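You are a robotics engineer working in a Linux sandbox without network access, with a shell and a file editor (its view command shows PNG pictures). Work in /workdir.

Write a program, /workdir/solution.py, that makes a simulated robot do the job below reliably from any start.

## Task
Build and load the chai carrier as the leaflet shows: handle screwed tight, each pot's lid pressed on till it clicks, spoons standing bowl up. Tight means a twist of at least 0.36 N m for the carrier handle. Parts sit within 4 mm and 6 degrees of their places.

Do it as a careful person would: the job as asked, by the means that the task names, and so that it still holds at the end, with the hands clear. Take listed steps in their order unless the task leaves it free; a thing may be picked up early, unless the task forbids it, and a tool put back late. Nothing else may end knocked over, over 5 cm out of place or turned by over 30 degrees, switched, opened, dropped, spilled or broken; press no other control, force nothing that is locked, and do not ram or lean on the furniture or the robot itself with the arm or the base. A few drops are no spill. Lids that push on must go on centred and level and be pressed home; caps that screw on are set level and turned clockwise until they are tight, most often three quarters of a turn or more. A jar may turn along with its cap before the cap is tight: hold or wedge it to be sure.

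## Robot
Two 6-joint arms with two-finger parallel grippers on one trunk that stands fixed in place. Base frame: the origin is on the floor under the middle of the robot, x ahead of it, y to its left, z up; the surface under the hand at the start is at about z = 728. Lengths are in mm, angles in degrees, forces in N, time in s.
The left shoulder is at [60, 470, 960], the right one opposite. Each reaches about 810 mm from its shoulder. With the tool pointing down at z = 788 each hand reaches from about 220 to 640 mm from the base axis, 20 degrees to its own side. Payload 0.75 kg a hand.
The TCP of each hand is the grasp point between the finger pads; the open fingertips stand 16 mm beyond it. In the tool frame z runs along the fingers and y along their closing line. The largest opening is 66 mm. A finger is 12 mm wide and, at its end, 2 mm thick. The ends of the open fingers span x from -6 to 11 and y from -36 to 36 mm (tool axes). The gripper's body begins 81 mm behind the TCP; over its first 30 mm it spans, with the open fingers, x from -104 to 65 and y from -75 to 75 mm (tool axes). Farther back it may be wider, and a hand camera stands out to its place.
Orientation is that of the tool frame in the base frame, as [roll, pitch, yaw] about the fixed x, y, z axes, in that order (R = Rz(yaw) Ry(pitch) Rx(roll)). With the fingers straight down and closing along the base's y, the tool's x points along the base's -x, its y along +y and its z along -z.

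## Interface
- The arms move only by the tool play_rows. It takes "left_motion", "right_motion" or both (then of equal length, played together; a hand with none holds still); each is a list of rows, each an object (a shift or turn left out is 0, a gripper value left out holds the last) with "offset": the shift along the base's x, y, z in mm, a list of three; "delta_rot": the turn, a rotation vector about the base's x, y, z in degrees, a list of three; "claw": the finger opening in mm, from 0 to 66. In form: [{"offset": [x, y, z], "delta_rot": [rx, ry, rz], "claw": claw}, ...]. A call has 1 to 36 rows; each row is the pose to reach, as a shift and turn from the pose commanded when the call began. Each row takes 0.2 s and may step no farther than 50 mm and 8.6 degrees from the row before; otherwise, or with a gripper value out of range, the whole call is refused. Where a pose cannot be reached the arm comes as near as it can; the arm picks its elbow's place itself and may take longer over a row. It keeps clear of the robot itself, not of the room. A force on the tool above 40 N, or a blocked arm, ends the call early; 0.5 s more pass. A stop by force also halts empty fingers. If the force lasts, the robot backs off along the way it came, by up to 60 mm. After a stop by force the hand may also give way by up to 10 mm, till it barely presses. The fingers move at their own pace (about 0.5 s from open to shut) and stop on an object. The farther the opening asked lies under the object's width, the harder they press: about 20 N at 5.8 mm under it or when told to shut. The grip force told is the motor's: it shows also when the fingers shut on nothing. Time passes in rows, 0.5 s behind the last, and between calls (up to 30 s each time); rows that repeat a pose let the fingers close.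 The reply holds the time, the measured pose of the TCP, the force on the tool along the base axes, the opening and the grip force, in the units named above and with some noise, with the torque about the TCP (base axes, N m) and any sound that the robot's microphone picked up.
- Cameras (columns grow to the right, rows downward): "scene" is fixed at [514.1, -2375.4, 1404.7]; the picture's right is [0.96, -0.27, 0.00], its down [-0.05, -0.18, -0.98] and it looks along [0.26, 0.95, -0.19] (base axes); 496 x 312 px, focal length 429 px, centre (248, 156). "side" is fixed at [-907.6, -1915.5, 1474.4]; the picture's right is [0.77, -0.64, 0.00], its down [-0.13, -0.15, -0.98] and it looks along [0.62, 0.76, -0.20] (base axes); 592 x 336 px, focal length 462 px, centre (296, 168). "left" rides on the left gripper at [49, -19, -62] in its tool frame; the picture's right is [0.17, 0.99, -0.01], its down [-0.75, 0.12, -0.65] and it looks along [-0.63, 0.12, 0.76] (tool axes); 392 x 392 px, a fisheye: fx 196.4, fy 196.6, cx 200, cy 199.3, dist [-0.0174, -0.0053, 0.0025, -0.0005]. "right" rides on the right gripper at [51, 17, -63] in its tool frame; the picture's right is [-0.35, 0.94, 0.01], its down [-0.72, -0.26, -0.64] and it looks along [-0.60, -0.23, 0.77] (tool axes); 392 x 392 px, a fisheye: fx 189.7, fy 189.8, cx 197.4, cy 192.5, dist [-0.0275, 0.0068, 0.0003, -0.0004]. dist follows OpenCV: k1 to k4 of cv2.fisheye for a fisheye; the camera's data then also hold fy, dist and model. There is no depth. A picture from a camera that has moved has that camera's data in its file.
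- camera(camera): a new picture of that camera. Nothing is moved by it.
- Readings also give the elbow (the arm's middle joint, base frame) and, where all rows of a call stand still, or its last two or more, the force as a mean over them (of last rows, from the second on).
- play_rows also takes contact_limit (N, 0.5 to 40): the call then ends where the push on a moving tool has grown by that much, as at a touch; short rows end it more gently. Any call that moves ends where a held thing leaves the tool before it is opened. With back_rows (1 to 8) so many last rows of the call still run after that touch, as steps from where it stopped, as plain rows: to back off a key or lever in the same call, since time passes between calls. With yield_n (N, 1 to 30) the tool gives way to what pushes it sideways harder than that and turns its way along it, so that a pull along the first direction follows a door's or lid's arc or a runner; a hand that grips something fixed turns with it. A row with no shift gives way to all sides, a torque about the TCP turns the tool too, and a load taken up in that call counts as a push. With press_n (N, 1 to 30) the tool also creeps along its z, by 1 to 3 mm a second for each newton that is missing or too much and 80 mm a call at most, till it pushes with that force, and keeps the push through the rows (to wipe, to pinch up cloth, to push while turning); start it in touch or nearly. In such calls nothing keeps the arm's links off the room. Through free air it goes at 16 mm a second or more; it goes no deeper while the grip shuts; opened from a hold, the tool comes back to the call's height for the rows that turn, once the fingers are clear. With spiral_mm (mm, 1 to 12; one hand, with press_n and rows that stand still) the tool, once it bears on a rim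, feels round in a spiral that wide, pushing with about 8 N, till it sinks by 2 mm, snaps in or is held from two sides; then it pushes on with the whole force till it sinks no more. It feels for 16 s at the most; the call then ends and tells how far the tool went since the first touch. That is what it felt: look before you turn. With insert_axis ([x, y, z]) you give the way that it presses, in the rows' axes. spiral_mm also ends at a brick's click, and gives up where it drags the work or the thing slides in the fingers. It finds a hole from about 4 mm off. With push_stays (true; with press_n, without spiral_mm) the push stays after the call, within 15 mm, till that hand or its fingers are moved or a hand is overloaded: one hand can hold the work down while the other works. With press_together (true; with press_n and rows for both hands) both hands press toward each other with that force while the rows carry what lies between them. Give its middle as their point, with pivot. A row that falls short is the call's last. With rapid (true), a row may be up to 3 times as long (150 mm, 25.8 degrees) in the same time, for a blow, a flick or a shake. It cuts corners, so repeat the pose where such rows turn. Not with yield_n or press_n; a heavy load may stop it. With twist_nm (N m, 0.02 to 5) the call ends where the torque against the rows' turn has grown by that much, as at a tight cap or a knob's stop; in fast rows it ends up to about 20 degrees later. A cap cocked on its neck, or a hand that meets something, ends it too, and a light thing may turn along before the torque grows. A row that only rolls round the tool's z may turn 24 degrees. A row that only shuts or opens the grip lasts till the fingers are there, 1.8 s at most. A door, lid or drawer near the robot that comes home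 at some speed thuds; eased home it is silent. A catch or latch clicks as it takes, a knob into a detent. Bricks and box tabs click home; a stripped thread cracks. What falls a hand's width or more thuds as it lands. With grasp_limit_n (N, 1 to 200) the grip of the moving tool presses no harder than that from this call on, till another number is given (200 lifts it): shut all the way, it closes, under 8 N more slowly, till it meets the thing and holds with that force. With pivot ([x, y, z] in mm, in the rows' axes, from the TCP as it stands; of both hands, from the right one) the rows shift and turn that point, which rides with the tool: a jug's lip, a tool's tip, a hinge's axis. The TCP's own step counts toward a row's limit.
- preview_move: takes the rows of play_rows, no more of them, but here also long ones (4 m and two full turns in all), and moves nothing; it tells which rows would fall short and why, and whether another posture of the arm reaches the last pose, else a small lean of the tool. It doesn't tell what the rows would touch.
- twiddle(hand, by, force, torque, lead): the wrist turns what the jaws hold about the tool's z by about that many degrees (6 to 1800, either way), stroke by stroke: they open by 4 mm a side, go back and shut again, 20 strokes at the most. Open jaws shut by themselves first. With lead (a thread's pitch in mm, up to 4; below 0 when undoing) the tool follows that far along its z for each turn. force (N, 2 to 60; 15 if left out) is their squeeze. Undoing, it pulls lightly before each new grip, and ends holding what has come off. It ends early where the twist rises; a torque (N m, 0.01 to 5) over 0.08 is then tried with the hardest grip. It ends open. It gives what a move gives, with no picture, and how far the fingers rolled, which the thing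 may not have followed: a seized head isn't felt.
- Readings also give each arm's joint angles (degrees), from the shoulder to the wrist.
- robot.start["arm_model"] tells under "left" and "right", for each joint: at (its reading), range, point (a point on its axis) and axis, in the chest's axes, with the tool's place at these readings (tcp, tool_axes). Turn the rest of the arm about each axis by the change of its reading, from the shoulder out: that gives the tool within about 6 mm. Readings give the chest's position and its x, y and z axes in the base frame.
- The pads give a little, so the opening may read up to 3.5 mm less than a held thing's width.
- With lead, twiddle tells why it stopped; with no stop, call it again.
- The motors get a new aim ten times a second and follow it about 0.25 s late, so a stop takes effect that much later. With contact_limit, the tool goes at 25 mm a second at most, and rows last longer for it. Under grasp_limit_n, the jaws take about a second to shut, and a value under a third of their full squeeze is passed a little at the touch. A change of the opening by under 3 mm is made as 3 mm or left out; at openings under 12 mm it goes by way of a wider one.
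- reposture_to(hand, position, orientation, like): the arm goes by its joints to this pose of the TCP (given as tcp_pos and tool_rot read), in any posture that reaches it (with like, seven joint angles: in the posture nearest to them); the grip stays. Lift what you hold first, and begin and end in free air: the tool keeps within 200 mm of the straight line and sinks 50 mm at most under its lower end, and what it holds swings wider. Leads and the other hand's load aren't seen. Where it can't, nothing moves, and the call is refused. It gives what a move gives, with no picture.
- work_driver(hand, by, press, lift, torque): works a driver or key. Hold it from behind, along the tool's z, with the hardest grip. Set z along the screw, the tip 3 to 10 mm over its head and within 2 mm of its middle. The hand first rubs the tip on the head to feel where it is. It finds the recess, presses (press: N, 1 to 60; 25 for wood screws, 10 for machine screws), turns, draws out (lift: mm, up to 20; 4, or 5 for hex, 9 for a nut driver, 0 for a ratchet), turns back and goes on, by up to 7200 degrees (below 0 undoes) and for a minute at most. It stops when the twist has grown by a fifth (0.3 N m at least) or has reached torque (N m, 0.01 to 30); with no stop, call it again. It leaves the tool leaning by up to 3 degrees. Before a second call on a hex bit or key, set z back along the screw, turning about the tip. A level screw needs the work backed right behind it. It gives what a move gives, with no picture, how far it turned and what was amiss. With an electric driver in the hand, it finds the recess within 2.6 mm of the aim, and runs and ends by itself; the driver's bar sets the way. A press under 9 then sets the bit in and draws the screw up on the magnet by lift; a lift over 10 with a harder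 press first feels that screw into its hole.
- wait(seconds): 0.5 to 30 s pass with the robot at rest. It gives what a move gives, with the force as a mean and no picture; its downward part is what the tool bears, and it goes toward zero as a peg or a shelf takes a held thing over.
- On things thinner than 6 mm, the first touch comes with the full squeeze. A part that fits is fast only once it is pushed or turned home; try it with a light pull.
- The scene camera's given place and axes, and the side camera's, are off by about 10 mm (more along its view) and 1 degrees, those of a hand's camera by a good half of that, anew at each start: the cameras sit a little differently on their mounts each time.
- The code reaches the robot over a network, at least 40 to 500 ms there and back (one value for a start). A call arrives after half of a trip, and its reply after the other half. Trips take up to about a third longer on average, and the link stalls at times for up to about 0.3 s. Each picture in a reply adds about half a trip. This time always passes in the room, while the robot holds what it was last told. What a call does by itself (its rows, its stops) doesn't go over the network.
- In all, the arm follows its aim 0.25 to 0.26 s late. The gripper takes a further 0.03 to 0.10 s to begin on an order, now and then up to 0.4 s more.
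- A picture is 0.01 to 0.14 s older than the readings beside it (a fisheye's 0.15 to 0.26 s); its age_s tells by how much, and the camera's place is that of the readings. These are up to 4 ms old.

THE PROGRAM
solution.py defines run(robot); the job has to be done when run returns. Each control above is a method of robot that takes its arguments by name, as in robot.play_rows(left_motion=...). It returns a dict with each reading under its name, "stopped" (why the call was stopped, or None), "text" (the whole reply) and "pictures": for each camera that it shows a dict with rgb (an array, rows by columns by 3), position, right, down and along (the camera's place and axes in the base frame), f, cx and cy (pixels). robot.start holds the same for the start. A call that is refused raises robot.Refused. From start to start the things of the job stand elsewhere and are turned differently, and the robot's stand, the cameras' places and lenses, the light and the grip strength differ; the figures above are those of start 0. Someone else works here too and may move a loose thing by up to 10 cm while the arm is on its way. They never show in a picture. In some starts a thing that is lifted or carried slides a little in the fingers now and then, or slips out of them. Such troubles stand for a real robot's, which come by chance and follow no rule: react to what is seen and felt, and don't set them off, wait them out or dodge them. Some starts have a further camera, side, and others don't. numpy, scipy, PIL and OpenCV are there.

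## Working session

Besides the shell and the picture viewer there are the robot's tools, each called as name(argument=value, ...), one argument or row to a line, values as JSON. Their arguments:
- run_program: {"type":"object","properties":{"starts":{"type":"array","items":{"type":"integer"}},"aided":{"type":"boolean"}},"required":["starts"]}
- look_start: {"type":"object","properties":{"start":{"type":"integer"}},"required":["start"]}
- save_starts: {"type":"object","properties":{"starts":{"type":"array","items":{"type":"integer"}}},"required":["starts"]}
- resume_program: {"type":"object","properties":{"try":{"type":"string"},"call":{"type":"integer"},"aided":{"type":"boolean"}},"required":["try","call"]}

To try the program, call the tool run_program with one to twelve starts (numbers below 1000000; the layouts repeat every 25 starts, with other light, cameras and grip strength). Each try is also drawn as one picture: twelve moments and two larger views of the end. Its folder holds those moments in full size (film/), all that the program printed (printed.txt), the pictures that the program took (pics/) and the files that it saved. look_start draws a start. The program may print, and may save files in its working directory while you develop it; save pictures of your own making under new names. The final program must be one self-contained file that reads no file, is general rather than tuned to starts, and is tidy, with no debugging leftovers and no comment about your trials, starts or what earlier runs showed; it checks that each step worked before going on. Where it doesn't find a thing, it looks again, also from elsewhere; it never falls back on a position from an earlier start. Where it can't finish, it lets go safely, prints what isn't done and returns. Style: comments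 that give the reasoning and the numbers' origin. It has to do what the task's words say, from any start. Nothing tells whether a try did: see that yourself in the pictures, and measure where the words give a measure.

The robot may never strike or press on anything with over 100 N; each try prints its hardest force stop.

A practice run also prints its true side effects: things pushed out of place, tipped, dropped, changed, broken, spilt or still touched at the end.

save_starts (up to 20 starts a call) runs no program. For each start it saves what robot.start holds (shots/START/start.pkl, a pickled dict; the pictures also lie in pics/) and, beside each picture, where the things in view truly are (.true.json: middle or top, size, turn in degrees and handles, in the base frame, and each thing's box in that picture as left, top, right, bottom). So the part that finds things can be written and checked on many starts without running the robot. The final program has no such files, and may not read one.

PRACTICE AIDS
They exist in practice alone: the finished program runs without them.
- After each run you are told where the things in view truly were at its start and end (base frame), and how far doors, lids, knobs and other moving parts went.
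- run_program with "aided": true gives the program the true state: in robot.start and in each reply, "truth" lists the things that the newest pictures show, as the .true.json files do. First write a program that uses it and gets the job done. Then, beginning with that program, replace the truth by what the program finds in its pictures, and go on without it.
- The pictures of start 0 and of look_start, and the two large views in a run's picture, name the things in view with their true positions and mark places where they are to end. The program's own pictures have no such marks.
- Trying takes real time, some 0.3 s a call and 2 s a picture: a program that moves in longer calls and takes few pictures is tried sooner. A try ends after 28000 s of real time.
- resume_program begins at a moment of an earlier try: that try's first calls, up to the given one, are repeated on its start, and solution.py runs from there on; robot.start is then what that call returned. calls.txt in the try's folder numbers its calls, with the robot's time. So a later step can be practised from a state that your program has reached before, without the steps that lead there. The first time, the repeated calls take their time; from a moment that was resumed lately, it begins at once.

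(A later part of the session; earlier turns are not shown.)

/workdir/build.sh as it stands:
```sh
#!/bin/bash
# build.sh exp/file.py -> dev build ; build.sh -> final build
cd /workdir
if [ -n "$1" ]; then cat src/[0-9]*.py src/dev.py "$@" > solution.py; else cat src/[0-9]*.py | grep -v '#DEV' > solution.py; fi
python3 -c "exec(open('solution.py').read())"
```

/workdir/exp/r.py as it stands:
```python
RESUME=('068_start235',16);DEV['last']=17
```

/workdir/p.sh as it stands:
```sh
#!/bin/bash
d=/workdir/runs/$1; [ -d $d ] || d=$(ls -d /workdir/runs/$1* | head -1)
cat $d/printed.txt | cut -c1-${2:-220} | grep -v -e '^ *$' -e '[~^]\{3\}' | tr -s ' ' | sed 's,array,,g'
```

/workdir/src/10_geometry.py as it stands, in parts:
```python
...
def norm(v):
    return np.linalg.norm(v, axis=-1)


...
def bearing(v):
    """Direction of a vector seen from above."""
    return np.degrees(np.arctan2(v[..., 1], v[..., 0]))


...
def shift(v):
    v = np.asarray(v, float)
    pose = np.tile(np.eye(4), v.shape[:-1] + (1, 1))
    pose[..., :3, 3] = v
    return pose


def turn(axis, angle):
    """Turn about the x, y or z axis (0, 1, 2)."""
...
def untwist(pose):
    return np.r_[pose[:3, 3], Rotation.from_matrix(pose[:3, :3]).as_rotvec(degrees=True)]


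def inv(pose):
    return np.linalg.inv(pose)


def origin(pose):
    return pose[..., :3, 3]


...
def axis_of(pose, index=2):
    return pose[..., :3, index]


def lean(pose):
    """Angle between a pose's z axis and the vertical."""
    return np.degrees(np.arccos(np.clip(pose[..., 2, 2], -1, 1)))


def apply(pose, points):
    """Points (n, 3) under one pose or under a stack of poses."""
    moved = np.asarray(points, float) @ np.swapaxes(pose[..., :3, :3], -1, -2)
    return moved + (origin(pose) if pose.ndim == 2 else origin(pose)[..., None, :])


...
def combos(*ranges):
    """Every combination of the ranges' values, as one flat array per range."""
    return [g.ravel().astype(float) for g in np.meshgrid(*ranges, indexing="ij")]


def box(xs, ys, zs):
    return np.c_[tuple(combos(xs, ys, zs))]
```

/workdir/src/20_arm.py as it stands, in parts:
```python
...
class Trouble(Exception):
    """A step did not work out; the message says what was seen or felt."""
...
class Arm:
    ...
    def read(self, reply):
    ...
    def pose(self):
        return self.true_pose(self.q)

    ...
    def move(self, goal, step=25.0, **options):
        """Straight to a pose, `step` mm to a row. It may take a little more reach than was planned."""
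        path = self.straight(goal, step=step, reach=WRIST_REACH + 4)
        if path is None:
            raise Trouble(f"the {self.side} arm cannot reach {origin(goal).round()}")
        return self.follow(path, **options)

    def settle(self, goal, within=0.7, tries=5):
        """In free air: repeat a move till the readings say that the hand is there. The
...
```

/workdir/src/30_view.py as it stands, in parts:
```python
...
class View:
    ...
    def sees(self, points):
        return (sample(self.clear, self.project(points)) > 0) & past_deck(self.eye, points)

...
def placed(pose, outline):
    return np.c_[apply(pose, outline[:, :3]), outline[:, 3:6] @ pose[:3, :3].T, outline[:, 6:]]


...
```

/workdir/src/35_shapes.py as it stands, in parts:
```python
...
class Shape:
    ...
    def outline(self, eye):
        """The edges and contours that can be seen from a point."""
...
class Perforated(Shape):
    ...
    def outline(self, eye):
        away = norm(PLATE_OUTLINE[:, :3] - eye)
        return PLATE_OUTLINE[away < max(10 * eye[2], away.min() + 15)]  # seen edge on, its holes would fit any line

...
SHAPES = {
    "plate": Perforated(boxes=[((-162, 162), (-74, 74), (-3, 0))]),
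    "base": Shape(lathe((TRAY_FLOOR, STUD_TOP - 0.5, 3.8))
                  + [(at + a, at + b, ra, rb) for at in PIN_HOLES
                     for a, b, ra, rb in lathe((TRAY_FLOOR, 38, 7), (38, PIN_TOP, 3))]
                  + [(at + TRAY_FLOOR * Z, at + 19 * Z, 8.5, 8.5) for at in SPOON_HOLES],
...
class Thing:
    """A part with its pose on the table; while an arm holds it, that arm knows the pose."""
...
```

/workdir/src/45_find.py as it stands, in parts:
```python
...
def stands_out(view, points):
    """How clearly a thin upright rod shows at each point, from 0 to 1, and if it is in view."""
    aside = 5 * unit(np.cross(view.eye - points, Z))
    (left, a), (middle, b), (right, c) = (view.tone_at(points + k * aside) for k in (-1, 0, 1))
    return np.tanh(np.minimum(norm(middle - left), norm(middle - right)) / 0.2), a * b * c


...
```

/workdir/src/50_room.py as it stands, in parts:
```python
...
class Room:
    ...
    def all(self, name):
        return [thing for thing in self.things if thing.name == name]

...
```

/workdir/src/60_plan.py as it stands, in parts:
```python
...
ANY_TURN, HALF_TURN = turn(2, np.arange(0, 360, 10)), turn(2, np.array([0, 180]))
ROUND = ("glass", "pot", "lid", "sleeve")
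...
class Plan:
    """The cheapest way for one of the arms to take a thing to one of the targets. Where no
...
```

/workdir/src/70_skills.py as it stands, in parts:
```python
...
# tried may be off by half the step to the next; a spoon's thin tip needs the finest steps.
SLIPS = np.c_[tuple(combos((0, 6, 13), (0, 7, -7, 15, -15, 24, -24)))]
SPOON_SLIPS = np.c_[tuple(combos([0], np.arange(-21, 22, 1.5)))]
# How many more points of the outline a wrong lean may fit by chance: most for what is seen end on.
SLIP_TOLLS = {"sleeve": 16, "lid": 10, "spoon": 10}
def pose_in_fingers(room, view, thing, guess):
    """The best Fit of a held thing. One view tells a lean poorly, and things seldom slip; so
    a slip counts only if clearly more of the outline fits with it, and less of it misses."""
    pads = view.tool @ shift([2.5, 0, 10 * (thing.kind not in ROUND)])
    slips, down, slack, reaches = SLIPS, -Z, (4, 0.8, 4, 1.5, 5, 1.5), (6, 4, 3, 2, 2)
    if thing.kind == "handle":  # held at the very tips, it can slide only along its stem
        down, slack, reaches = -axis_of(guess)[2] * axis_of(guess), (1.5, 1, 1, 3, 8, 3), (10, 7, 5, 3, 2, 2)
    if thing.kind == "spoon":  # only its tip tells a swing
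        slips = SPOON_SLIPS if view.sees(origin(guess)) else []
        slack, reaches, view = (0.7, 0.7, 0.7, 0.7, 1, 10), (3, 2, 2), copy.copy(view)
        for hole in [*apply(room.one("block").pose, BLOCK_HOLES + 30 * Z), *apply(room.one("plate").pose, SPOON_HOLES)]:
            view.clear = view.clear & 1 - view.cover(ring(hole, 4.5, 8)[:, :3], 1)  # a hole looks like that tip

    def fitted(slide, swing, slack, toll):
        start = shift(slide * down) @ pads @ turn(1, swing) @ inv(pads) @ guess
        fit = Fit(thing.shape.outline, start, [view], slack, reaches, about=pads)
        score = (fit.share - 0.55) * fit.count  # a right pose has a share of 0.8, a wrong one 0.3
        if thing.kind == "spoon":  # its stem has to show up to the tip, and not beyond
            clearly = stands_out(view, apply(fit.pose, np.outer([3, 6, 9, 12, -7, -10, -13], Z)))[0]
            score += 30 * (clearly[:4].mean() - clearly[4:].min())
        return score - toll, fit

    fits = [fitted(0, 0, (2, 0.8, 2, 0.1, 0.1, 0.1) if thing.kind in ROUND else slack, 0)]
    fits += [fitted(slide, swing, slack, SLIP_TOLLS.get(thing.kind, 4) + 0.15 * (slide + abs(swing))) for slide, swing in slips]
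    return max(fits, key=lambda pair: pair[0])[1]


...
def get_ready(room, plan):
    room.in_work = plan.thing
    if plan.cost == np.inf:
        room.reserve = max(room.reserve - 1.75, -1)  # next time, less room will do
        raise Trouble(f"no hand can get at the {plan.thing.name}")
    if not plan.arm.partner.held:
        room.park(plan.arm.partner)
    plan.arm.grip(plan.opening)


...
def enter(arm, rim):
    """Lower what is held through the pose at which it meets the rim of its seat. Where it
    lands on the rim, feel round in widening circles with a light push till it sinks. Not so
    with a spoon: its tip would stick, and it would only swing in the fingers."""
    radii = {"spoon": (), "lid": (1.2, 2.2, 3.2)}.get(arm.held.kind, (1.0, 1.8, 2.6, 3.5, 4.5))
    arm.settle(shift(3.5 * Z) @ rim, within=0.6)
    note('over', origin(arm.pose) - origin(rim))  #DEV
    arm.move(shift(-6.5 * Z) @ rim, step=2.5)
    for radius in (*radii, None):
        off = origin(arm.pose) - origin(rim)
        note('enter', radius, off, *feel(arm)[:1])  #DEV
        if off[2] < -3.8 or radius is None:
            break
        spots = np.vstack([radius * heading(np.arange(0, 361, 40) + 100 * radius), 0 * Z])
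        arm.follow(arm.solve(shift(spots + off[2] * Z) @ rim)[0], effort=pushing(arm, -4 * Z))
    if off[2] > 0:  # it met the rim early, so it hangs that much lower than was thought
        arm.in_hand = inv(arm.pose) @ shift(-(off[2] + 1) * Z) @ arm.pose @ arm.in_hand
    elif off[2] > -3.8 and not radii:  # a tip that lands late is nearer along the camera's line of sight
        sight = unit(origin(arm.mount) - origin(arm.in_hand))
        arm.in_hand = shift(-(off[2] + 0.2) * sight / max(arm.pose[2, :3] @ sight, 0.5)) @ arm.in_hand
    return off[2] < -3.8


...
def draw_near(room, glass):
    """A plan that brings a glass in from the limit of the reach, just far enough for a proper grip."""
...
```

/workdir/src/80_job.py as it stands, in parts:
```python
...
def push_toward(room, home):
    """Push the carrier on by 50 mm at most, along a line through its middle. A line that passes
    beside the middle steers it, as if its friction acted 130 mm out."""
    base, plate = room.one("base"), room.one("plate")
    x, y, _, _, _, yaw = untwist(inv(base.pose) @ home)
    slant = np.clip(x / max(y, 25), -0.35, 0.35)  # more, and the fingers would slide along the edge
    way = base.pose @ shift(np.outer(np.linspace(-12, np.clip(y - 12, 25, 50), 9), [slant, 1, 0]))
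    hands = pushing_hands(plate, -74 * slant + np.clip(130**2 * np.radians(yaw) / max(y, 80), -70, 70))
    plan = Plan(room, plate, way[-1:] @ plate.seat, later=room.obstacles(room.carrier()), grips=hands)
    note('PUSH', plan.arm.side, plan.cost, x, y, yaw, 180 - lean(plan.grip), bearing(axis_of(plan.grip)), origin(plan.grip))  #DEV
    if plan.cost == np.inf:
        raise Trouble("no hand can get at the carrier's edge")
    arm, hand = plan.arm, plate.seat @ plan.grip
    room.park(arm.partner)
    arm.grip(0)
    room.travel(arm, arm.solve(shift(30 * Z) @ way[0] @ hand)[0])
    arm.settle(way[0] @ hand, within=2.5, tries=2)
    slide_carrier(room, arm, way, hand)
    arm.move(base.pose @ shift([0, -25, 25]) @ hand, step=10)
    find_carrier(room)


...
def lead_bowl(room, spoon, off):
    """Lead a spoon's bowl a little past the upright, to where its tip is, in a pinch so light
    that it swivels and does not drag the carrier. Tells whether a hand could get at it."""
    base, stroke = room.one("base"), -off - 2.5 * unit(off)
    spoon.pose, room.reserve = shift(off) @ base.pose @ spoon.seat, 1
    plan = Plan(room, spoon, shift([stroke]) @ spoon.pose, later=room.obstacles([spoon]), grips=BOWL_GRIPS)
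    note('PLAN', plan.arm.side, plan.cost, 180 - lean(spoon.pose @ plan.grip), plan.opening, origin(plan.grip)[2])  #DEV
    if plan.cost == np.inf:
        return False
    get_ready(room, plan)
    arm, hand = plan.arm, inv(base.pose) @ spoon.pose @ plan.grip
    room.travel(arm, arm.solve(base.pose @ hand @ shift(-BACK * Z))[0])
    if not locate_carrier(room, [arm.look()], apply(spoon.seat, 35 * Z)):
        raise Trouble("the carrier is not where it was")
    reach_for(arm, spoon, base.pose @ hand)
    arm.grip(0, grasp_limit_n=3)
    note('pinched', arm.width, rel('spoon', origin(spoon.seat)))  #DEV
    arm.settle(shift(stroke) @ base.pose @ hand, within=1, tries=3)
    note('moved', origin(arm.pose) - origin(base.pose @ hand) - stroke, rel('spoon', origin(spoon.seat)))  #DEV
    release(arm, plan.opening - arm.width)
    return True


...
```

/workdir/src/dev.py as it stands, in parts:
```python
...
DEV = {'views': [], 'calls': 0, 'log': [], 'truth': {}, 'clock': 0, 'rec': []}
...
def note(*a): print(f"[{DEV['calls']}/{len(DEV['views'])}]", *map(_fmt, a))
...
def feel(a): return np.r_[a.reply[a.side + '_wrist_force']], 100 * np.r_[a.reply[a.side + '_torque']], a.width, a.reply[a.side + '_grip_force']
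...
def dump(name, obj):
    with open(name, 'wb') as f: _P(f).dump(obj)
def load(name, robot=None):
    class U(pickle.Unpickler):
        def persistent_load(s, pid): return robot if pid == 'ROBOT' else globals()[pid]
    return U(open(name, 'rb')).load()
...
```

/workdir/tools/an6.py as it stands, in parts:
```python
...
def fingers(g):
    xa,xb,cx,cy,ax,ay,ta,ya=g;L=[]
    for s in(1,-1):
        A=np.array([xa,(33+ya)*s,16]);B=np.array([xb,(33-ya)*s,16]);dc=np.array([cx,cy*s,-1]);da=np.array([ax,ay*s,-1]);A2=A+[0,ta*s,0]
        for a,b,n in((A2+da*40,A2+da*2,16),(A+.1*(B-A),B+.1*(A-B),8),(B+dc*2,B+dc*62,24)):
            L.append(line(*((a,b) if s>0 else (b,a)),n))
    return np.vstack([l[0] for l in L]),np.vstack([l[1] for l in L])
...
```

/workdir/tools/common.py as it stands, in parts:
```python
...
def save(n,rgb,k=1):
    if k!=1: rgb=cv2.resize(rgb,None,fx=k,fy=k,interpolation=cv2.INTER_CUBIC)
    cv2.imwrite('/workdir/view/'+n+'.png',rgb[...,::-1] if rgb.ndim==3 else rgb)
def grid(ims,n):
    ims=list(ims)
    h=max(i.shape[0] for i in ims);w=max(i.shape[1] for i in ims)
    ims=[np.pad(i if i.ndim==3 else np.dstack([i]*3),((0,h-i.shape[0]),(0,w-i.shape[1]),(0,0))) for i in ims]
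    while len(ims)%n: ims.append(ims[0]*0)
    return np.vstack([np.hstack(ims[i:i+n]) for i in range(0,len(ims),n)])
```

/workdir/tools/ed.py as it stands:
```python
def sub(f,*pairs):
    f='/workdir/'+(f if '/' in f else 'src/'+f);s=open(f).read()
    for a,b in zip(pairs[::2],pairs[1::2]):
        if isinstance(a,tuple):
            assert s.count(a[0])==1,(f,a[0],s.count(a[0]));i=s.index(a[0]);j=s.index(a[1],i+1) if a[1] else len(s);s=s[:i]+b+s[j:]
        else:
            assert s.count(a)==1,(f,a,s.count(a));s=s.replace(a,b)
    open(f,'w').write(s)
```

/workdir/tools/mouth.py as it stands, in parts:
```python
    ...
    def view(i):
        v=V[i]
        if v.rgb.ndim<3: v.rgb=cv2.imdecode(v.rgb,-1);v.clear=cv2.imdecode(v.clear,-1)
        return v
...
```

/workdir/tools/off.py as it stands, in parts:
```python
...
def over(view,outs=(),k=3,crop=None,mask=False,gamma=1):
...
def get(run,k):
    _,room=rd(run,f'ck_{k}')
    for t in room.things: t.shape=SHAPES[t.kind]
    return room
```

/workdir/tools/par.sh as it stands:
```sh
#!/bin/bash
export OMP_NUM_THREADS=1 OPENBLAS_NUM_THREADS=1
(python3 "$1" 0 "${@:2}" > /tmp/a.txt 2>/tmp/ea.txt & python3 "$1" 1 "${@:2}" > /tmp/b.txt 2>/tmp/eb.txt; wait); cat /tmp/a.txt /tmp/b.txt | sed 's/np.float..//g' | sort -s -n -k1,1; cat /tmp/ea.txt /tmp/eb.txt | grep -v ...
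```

View /workdir/view/a.png

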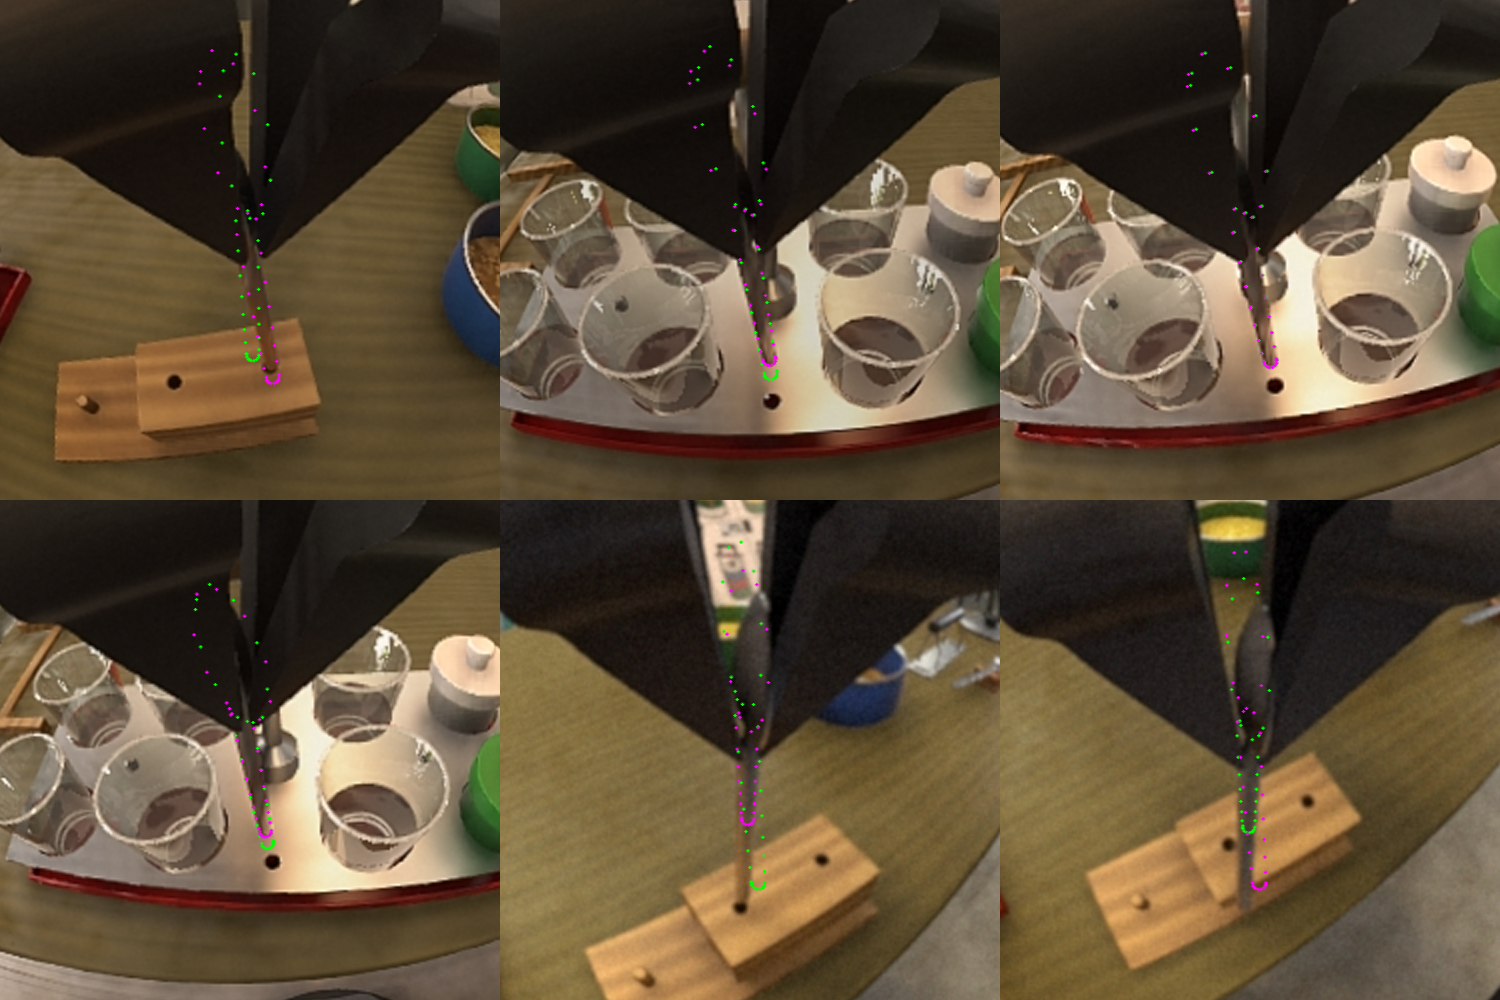

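```bash
cd /workdir && cat > tools/e.py <<'E'
from ed import *
sub('70_skills.py','''SLIPS = np.c_[tuple(combos((0, 6, 13), (0, 7, -7, 15, -15, 24, -24)))]
SPOON_SLIPS = np.c_[tuple(combos([0], np.arange(-21, 22, 1.5)))]
''','''# Once a spoon has slid till its bowl's neck is between the pads, it also sways toward one of them.
SLIPS = box((0, 6, 13), (0, 7, -7, 15, -15, 24, -24), [0])  # slide, swing, sway
SPOON_SLIPS = np.vstack([box([0], np.arange(-21, 22, 1.5), [0]), box((4, 8, 12, 16), (0, 2, -2), [0]),
                         box([0], np.arange(-9, 10, 3), (2, -2, 4, -4, 6, -6))])
''',
'''    def fitted(slide, swing, slack, toll):
        start = shift(slide * down) @ pads @ turn(1, swing) @ inv(pads) @ guess
''','''    def fitted(slide, swing, sway, slack, toll):
        start = shift(slide * down) @ pads @ turn(1, swing) @ turn(0, sway) @ inv(pads) @ guess
''',
'''    fits = [fitted(0, 0, (2, 0.8, 2, 0.1, 0.1, 0.1) if thing.kind in ROUND else slack, 0)]
    fits += [fitted(slide, swing, slack, SLIP_TOLLS.get(thing.kind, 4) + 0.15 * (slide + abs(swing))) for slide, swing in slips]
''','''    fits = [fitted(0, 0, 0, (2, 0.8, 2, 0.1, 0.1, 0.1) if thing.kind in ROUND else slack, 0)]
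    fits += [fitted(*slip, slack, SLIP_TOLLS.get(thing.kind, 4) + np.abs(slip) @ rarity) for slip in slips]
''',
'''    slips, down, slack, reaches = SLIPS, -Z, (4, 0.8, 4, 1.5, 5, 1.5), (6, 4, 3, 2, 2)
''','''    slips, rarity, down, slack, reaches = SLIPS, (0.15, 0.15, 0), -Z, (4, 0.8, 4, 1.5, 5, 1.5), (6, 4, 3, 2, 2)
''',
'''        slips = SPOON_SLIPS if view.sees(origin(guess)) else []
''','''        slips, rarity = SPOON_SLIPS if view.sees(origin(guess)) else [], (1, 0.15, 1.5)
''',
'''    arm.settle(shift(3.5 * Z) @ rim, within=0.6)
    note('over', origin(arm.pose) - origin(rim))  #DEV
    arm.move(shift(-6.5 * Z) @ rim, step=2.5)
''','''    arm.settle(shift(3.5 * Z) @ rim, within=0.6, tries=2)
    note('near', origin(arm.pose) - origin(rim), *feel(arm)[:1])  #DEV
    if radii or (origin(arm.pose) - origin(rim))[2] < 6.5:  # a spoon that has landed already is not pushed on
        arm.settle(shift(3.5 * Z) @ rim, within=0.6, tries=3)
        note('over', origin(arm.pose) - origin(rim))  #DEV
        arm.move(shift(-6.5 * Z) @ rim, step=2.5)
''',
'''    return off[2] < -3.8
''','''    # A spoon goes in freely, when the force reads 6 N at most. With more, it has given way in the fingers.
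    return off[2] < -3.8 and (bool(radii) or arm.reply[arm.side + "_wrist_force"][2] < 12)
''')
sub('80_job.py','''    note('PUSH', plan.arm.side, plan.cost, x, y, yaw, 180 - lean(plan.grip), bearing(axis_of(plan.grip)), origin(plan.grip))  #DEV
    if plan.cost == np.inf:
        raise Trouble("no hand can get at the carrier's edge")
''','''    if plan.cost == np.inf:
        raise Trouble("no hand can get at the carrier's edge")
    note('PUSH', plan.arm.side, plan.cost, x, y, yaw, 180 - lean(plan.grip), bearing(axis_of(plan.grip)), origin(plan.grip))  #DEV
''','''    note('PLAN', plan.arm.side, plan.cost, 180 - lean(spoon.pose @ plan.grip), plan.opening, origin(plan.grip)[2])  #DEV
    if plan.cost == np.inf:
        return False
''','''    if plan.cost == np.inf:
        return False
    note('PLAN', plan.arm.side, plan.cost, 180 - lean(spoon.pose @ plan.grip), plan.opening, origin(plan.grip)[2])  #DEV
''')
E
cd tools && python3 e.py && cat > x.py <<'E'
from off import *
k=int(sys.argv[1]);D=load(f'/tmp/spoons{k}.pkl')
class R: 
    def one(s,n): return s.d[n]
out=[];t0=time.time()
for d in D:
    v=d[1];v.rgb=cv2.imdecode(v.rgb,-1);v.clear=cv2.imdecode(v.clear,-1)
    r=R();r.d={'block':Thing('block',d[4]),'plate':Thing('plate',d[5])}
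    keep=SPOON_SLIPS
    f=pose_in_fingers(r,v,Thing('spoon',d[2]),d[2])
    SPOON_SLIPS=keep[:29]
    g=pose_in_fingers(r,v,Thing('spoon',d[2]),d[2])
    SPOON_SLIPS=keep
    e=apply(inv(v.tool),origin(f.pose))-apply(inv(v.tool),origin(g.pose))
    if norm(e)>0.5:
        print(d[0],v.index,'tilt',round(180-lean(v.tool)),e,round(g.share,2),round(f.share,2))
        o=[placed(p,SHAPES['spoon'].outline(apply(inv(p),v.eye)))[::3] for p in (g.pose,f.pose)]
        out.append(over(v,o,k=3,crop=(apply(d[2],10*Z),45)))
    v.rgb=v.clear=None;v.__dict__.pop('tone',None)
print(time.time()-t0)
dump(f'/tmp/o{k}.pkl',out)
E
./par.sh x.py; python3 -c "
from off import *
save('a',grid((load('/tmp/o0.pkl')+load('/tmp/o1.pkl'))[:30],6))"
```

```text
121.6569173336029
167.0260579586029Traceback (most recent call last):
  File "<string>", line 3, in <module>
    save('a',grid((load('/tmp/o0.pkl')+load('/tmp/o1.pkl'))[:30],6))
             ~~~~^^^^^^^^^^^^^^^^^^^^^^^^^^^^^^^^^^^^^^^^^^^^^^^^^^
  File "/workdir/tools/common.py", line 14, in grid
    h=max(i.shape[0] for i in ims);w=max(i.shape[1] for i in ims)
ValueError: max() iterable argument is empty
```

View /workdir/view/a.png

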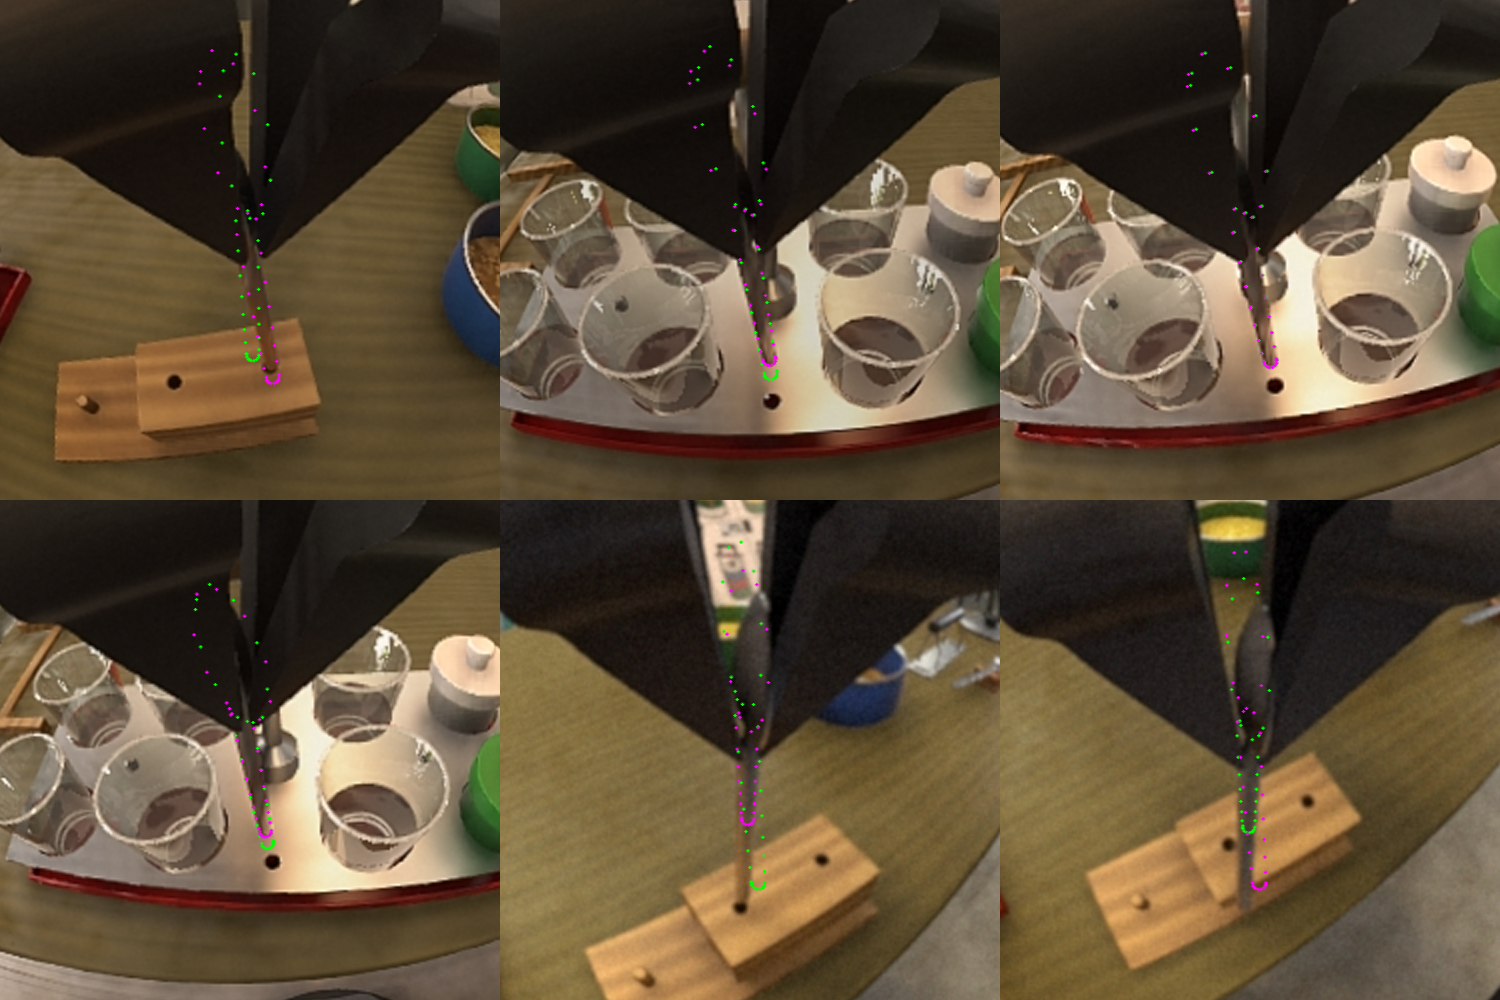

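```bash
cd /workdir && grep -n -A22 "def stands_out" src/*.py | cut -d- -f3- ; cd tools; cat > x.py <<'E'
from off import *
D=load('/tmp/spoons0.pkl')+load('/tmp/spoons1.pkl')
class R: 
    def one(s,n): return s.d[n]
src=open('/workdir/src/70_skills.py').read().replace("    return max(fits, key=lambda pair: pair[0])[1]","    return fits")
exec(src)
ims=[]
for d in D:
  if d[0]=='074_start247' and d[1].index in(133,134):
    v=d[1];v.rgb=cv2.imdecode(v.rgb,-1);v.clear=cv2.imdecode(v.clear,-1)
    r=R();r.d={'block':Thing('block',d[4]),'plate':Thing('plate',d[5])}
    if v.index==133: H=inv(v.tool)@d[2]
    F=pose_in_fingers(r,v,Thing('spoon',d[2]),v.tool@H)
    S=np.vstack([[0,0,0],SPOON_SLIPS])
    o=np.argsort([-f[0] for f in F])
    for i in o[:10]: print(v.index,S[i],round(F[i][0],1),round(F[i][1].share,2),F[i][1].count,stands_out(v, apply(F[i][1].pose, np.outer([3, 6, 9, 12, -7, -10, -13], Z)))[0])
    ims.append(over(v,[np.array([origin(f[1].pose) for f in F])],k=6,crop=(apply(v.tool@H,20*Z),60)))
save('a',grid(ims,2))
E
python3 x.py
```

```text
src/45_find.py:183:def stands_out(view, points):
    """How clearly a thin upright rod shows at each point, from 0 to 1, and if it is in view."""
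    aside = 5 * unit(np.cross(view.eye - points, Z))
    (left, a), (middle, b), (right, c) = (view.tone_at(points + k * aside) for k in (-1, 0, 1))
    return np.tanh(np.minimum(norm(middle - left), norm(middle - right)) / 0.2), a * b * c


def stems(views, grid, table):
    """How clearly such a rod stands over each cell, above the spoons' block or the plate."""
    total, weights = 0.0, 0.3
    for view in views:
        for height in table + np.array([47, 58, 69, 80]):
            clearly, seen = stands_out(view, grid + height * Z)
            weight = seen * norm((view.eye - grid)[..., :2]) * 200 / norm(view.eye - grid - height * Z)**2
            total, weights = total + weight * clearly, weights + weight
    return total / weights


def spoon_at(foot, views, screens):
    """The spoon that stands on a spot, turned any way and leaning a little."""
    tries = [refit(Thing("spoon", shift(foot) @ turn(2, yaw)), views, screens,
                   (1.5, 1.5, 0.7, 2.5, 2.5, 20), foot + 15 * Z, (4, 3, 2, 2)) for yaw in range(0, 180, 30)]
    return max(tries, key=lambda spoon: spoon.merit)
133 [ 0.  9. -6.] 23.0 0.8 70 [1.   0.99 0.98 0.99 0.12 0.33 0.18]
133 [ 0.  6. -6.] 22.6 0.84 69 [1.   0.99 0.98 0.99 0.42 0.34 0.23]
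133 [ 0.  6. -4.] 3.1 0.79 69 [0.99 0.99 0.98 0.99 1.   1.   0.87]
133 [ 0.  3. -4.] 1.9 0.81 71 [0.98 0.99 0.98 0.98 1.   1.   0.99]
133 [ 0.  3. -6.] 0.5 0.83 72 [0.98 0.99 0.98 0.98 1.   1.   0.98]
133 [ 0. -3. -2.] -0.2 0.74 75 [0.97 0.97 0.98 0.89 0.98 0.99 0.99]
133 [ 0. -6. -4.] -1.3 0.79 72 [0.97 0.98 0.97 0.83 0.98 0.98 0.99]
133 [  0. -21.   0.] -1.7 0.67 67 [0.89 0.93 0.95 0.95 0.82 0.83 0.87]
133 [ 0. -3. -4.] -2.4 0.75 71 [0.98 0.97 0.97 0.97 0.99 0.99 0.98]
133 [  0. -15.   0.] -4.0 0.49 65 [0.71 0.87 0.88 0.85 0.52 0.42 0.49]
134 [ 0.  3. -4.] 15.4 0.72 69 [0.7  0.78 0.82 0.81 0.7  0.16 0.1 ]
134 [ 0.  6. -4.] 15.4 0.73 70 [0.68 0.77 0.81 0.82 0.57 0.13 0.12]
134 [ 0.  6. -6.] 15.0 0.78 68 [0.69 0.77 0.8  0.82 0.53 0.13 0.13]
134 [ 0. -3.  0.] 9.1 0.45 65 [0.93 1.   0.99 0.78 0.06 0.61 0.75]
134 [ 4. -2.  0.] 8.8 0.49 64 [0.9  1.   1.   0.85 0.05 0.54 0.74]
134 [ 0.  -1.5  0. ] 7.8 0.46 67 [0.92 1.   0.99 0.78 0.12 0.63 0.75]
134 [ 0. -3.  2.] 6.5 0.46 65 [0.93 1.   0.99 0.76 0.07 0.63 0.73]
134 [ 0.  3. -6.] 5.5 0.68 72 [0.74 0.77 0.8  0.85 0.91 0.78 0.27]
134 [ 8. -2.  0.] 5.0 0.49 67 [0.87 1.   1.   0.9  0.04 0.43 0.75]
134 [ 0.  0. -2.] 2.4 0.66 72 [0.79 0.89 0.92 1.   0.74 0.65 0.77]
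```

View /workdir/view/a.png

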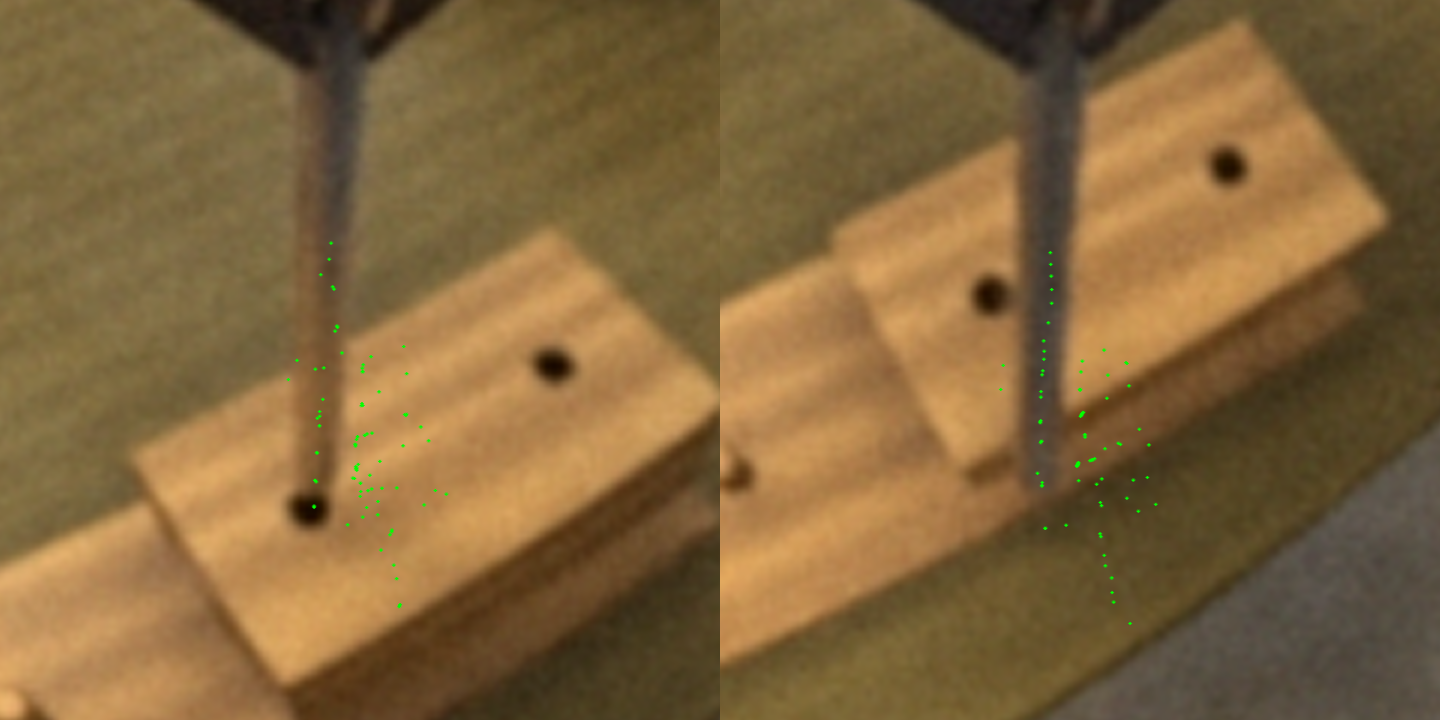

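```bash
cd /workdir/tools && cat > x.py <<'E'
from off import *
import off
k=int(sys.argv[1]);D=load(f'/tmp/spoons{k}.pkl')
class R: 
    def one(s,n): return s.d[n]
out=[];t0=time.time()
for d in D:
    v=d[1];v.rgb=cv2.imdecode(v.rgb,-1);v.clear=cv2.imdecode(v.clear,-1)
    r=R();r.d={'block':Thing('block',d[4]),'plate':Thing('plate',d[5])}
    off.SPOON_SLIPS=SPOON_SLIPS
    f=pose_in_fingers(r,v,Thing('spoon',d[2]),d[2])
    off.SPOON_SLIPS=SPOON_SLIPS[:29]
    g=pose_in_fingers(r,v,Thing('spoon',d[2]),d[2])
    e=apply(inv(v.tool),origin(f.pose))-apply(inv(v.tool),origin(g.pose))
    if norm(e)>0.5:
        print(k,d[0],v.index,'tilt',round(180-lean(v.tool)),e,round(g.share,2),round(f.share,2))
        o=[placed(p,SHAPES['spoon'].outline(apply(inv(p),v.eye)))[::3] for p in (g.pose,f.pose)]
        out.append(over(v,o,k=4,crop=(apply(d[2],10*Z),40)))
    v.rgb=v.clear=None;v.__dict__.pop('tone',None)
print(time.time()-t0)
dump(f'/tmp/o{k}.pkl',out)
E
./par.sh x.py; python3 -c "
from off import *
save('a',grid((load('/tmp/o0.pkl')+load('/tmp/o1.pkl'))[:30],5))"
```

```text
0 051_start207 129 tilt 8 [ 0.92 -1.52 -0.1 ] 0.77 0.79
0 064_start216 141 tilt 21 [7.07 1.45 5.93] 0.98 1.0
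1 050_start176 124 tilt 26 [ 0.35 -1.15  0.39] 0.78 0.95
1 051_start195 130 tilt 19 [-0.01 -0.43  3.9 ] 0.76 0.83
1 052_start201 132 tilt 10 [-3.35 -0.44  5.01] 0.62 0.78
1 067_start230 127 tilt 8 [-4.4  -0.94  1.01] 0.66 0.89
1 074_start243 130 tilt 12 [-4.01 -0.27  0.8 ] 0.64 0.66
1 074_start247 133 tilt 17 [37.44  8.74 -6.3 ] 0.67 0.8
1 074_start247 134 tilt 5 [-32.6    0.62   0.89] 0.48 0.52
85.00687050819397
113.78148746490479
```

View /workdir/view/a.png

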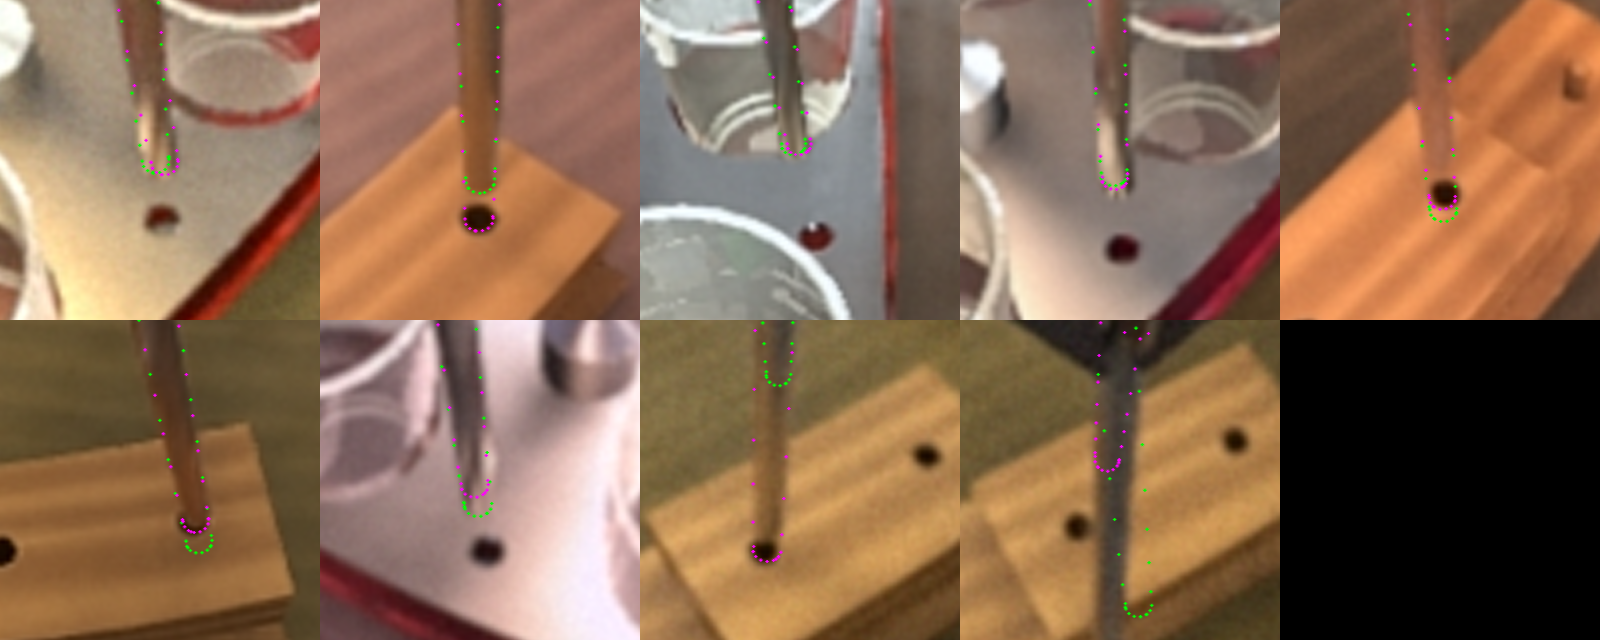

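```bash
cd /workdir && cat > tools/e.py <<'E'
from ed import *
sub('70_skills.py','''    if thing.kind == "spoon":  # only its tip tells a swing
        slips, rarity = SPOON_SLIPS if view.sees(origin(guess)) else [], (1, 0.15, 1.5)
''','''    if thing.kind == "spoon":  # only its tip tells a slip; from steep fingers, a slide looks like a slight swing
        slips, rarity = SPOON_SLIPS if view.sees(origin(guess)) else [], (1 if lean(view.tool) < 140 else 20, 0.15, 1.5)
''')
E
cd tools && python3 e.py; cd ..; echo "RESUME=('074_start247',16);DEV['last']=17" > exp/r.py; ./build.sh exp/r.py
```

```text
(no output)
```

resume_program(
  try="074_start247",
  call=772,
  aided=true,
)

```text
start 247: the program ran to its end; ended at 1627 s after 29 calls; force stops 0; side effects: none; picture: runs/075_start247/film.png
truly, at the start (base frame, mm): carrier base middle [602.0, -69.0, 747.0], turned -89.0 degrees; spacer sleeve middle [490.0, -465.0, 736.0], turned -130.0 degrees; ring plate middle [424.0, -87.0, 737.0], turned 94.0 degrees; cutting glass middle [325.0, 151.0, 762.0], turned -71.0 degrees; cutting glass middle [341.0, 234.0, 762.0], turned -171.0 degrees; cutting glass middle [444.0, 156.0, 762.0], turned -25.0 degrees; cutting glass middle [565.0, 203.0, 762.0], turned -177.0 degrees; cutting glass middle [660.0, 199.0, 762.0], turned 29.0 degrees; cutting glass middle [557.0, -308.0, 762.0], turned -107.0 degrees; white sugar pot middle [454.0, 247.0, 754.0], turned -79.0 degrees; green fennel pot middle [400.0, -501.0, 754.0], turned 117.0 degrees; stirring spoon middle [312.0, -398.0, 785.0], turned -27.0 degrees; stirring spoon middle [309.0, -444.0, 785.0], turned -139.0 degrees; carrier handle middle [429.0, -382.0, 731.0], turned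 -25.0 degrees; white pot lid middle [708.0, -402.0, 733.0], turned 7.0 degrees; green pot lid middle [604.0, -436.0, 733.0], turned -89.0 degrees
truly, at the end (base frame, mm): carrier base middle [421.0, -86.0, 747.0], turned -83.0 degrees; spacer sleeve middle [420.0, -86.0, 741.0], turned 98.0 degrees; ring plate middle [420.0, -87.0, 759.0], turned 97.0 degrees; cutting glass middle [387.0, -141.0, 767.0], turned -54.0 degrees; cutting glass middle [374.0, -42.0, 767.0], turned 31.0 degrees; cutting glass middle [453.0, -33.0, 767.0], turned -157.0 degrees; cutting glass middle [444.0, 45.0, 767.0], turned 162.0 degrees; cutting glass middle [364.0, 35.0, 767.0], turned -91.0 degrees; cutting glass middle [464.0, -131.0, 767.0], turned -131.0 degrees; white sugar pot middle [476.0, -210.0, 759.0], turned -89.0 degrees; green fennel pot middle [395.0, -219.0, 759.0], turned -115.0 degrees; stirring spoon middle [363.0, -92.0, 784.0], turned -16.0 degrees; stirring spoon middle [479.0, -78.0, 784.0], turned -43.0 degrees; carrier handle middle [421.0, -86.0, 832.0], turned 46.0 degrees; white pot lid middle [476.0, -210.0, 799.0], turned 90.0 degrees; green pot lid middle [395.0, -219.0, 799.0], turned -37.0 degrees
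```

```bash
cd /workdir; ./p.sh 075 170; echo "RESUME=('074_start246',4);DEV['last']=10" > exp/r.py; ./build.sh exp/r.py
cat > tools/x.py <<'E'
from off import *
for run in ('074_start246','067_start221','049_start171','059_start402','074_start250'):
    room=get(run,4)
    g=max(room.all('glass'),key=lambda t:min(norm(t.middle-origin(a.shoulder)) for a in room.arms))
    room.things=[t for t in room.things if t.kind!='glass' or t is g]
    t0=time.time();T=room.one('base').pose@shift([-128,-40,4])@ANY_TURN
    p=Plan(room,g,T,relay=True);print(run,p.cost,p.can_take,p.final,round(time.time()-t0))
    t0=time.time();p=draw_near(room,g);print('  ',p.cost,180-lean(p.grip),origin(p.grip),origin(p.target)-origin(g.pose),untwist(inv(g.pose)@p.target)[5],round(time.time()-t0))
import resource;print(resource.getrusage(0).ru_maxrss//1000)
E
cd tools; python3 x.py
```

```text
[773/0] PLAN spoon right True 1.06 16.59 15.0 [-0.2 0. 87.3] [356.3 -91. 731.9]
[776/1] seen spoon 1.39 [ 0.3 0.4 -0. -0.4 0.2 -4.1]
[782/1] at [ 0.4 -1.4 0.5 0.4 0.1 -0.1]
[782/1] gentle [-1.7 -1.6 2.6] [ 26. -18. 12.] 21.4 0.0
[783/1] width 4.8 [ 0.5 -1.5 0.7 0.4 0.1 -0.1]
[785/2] hold spoon 0.76 64 [-1.6 -0.8 0.4 -4.2 8.5 4. ] 3.4
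[788/3] hold spoon 0.86 79 [-0.1 -0.2 -0.4 0.1 -2.5 -0.2] 3.4
[788/3] carrier 0.85 266 [ 1.7 0.3 0.3 -0.3 0.1 0.2]
[790/3] near [ 1.6 1.9 12.1] [-5.7 -7.3 14.8]
[790/3] enter None [ 1.6 1.9 12.1] [-5.7 -7.3 14.8]
[790/3] down False [ 1.6 1.9 39.1] [(([ -1.9, -56.2]), 41.0, 4)]
[793/4] hold spoon 0.96 78 [ 0.5 -0. 0. 0.2 -4.2 -2.4] 3.4
[793/4] carrier 0.86 279 [ 0.5 -0.2 0.6 -0.1 0.1 0. ]
[795/4] near [-0.1 -0.2 3.1] [ 6.6 13.8 -3.3]
[795/4] over [-0.1 -0.2 3.1]
[796/4] enter None [ 0.1 -0.1 -7.3] [-0.2 2.5 4.3]
[798/4] down True [ 0.5 0.6 -0.9] [(([ -1.2, -59.3]), 15.0, 0)]
[801/5] carrier 0.82 268 [-0.2 -0.1 0.2 -0.2 0.2 0. ]
[801/5] INSPECT spoon 1.4 1.65 0.54 [ 0.7 1. -1.4] 1.72 [(([ -1.1, -58.3]), 5.0, 0)]
[801/5] spoon shows 1.38
[801/5] CHECKPOINT 17 clock 1626.7
real 53 MB 148 cpu 5
074_start246 inf False True 0
   18.724143614655862 58.0 [-11.86   5.79  83.3 ] [-60.3  115.17   0.  ] 60.000000000000036 2
067_start221 inf False True 0
   15.546643748814397 65.99999999999999 [-7.03  4.06 84.35] [-60.35 115.14   0.  ] -19.99999999999998 1
049_start171 inf False True 0
   15.494749400097481 65.99999999999999 [-7.03  4.06 84.35] [-60.24 115.2    0.  ] -19.999999999999982 2
059_start402 3.2739003264808666 True True 0
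   12.503625068001343 50.0 [-4.77 -3.73 86.34] [-126.22   31.13    0.  ] -40.0 2
074_start250 4.36914833718901 True True 0
   12.693891674678898 50.0 [-5.24 -3.03 86.34] [-37.47 -14.     0.  ] 20.000000000000007 2
463
```

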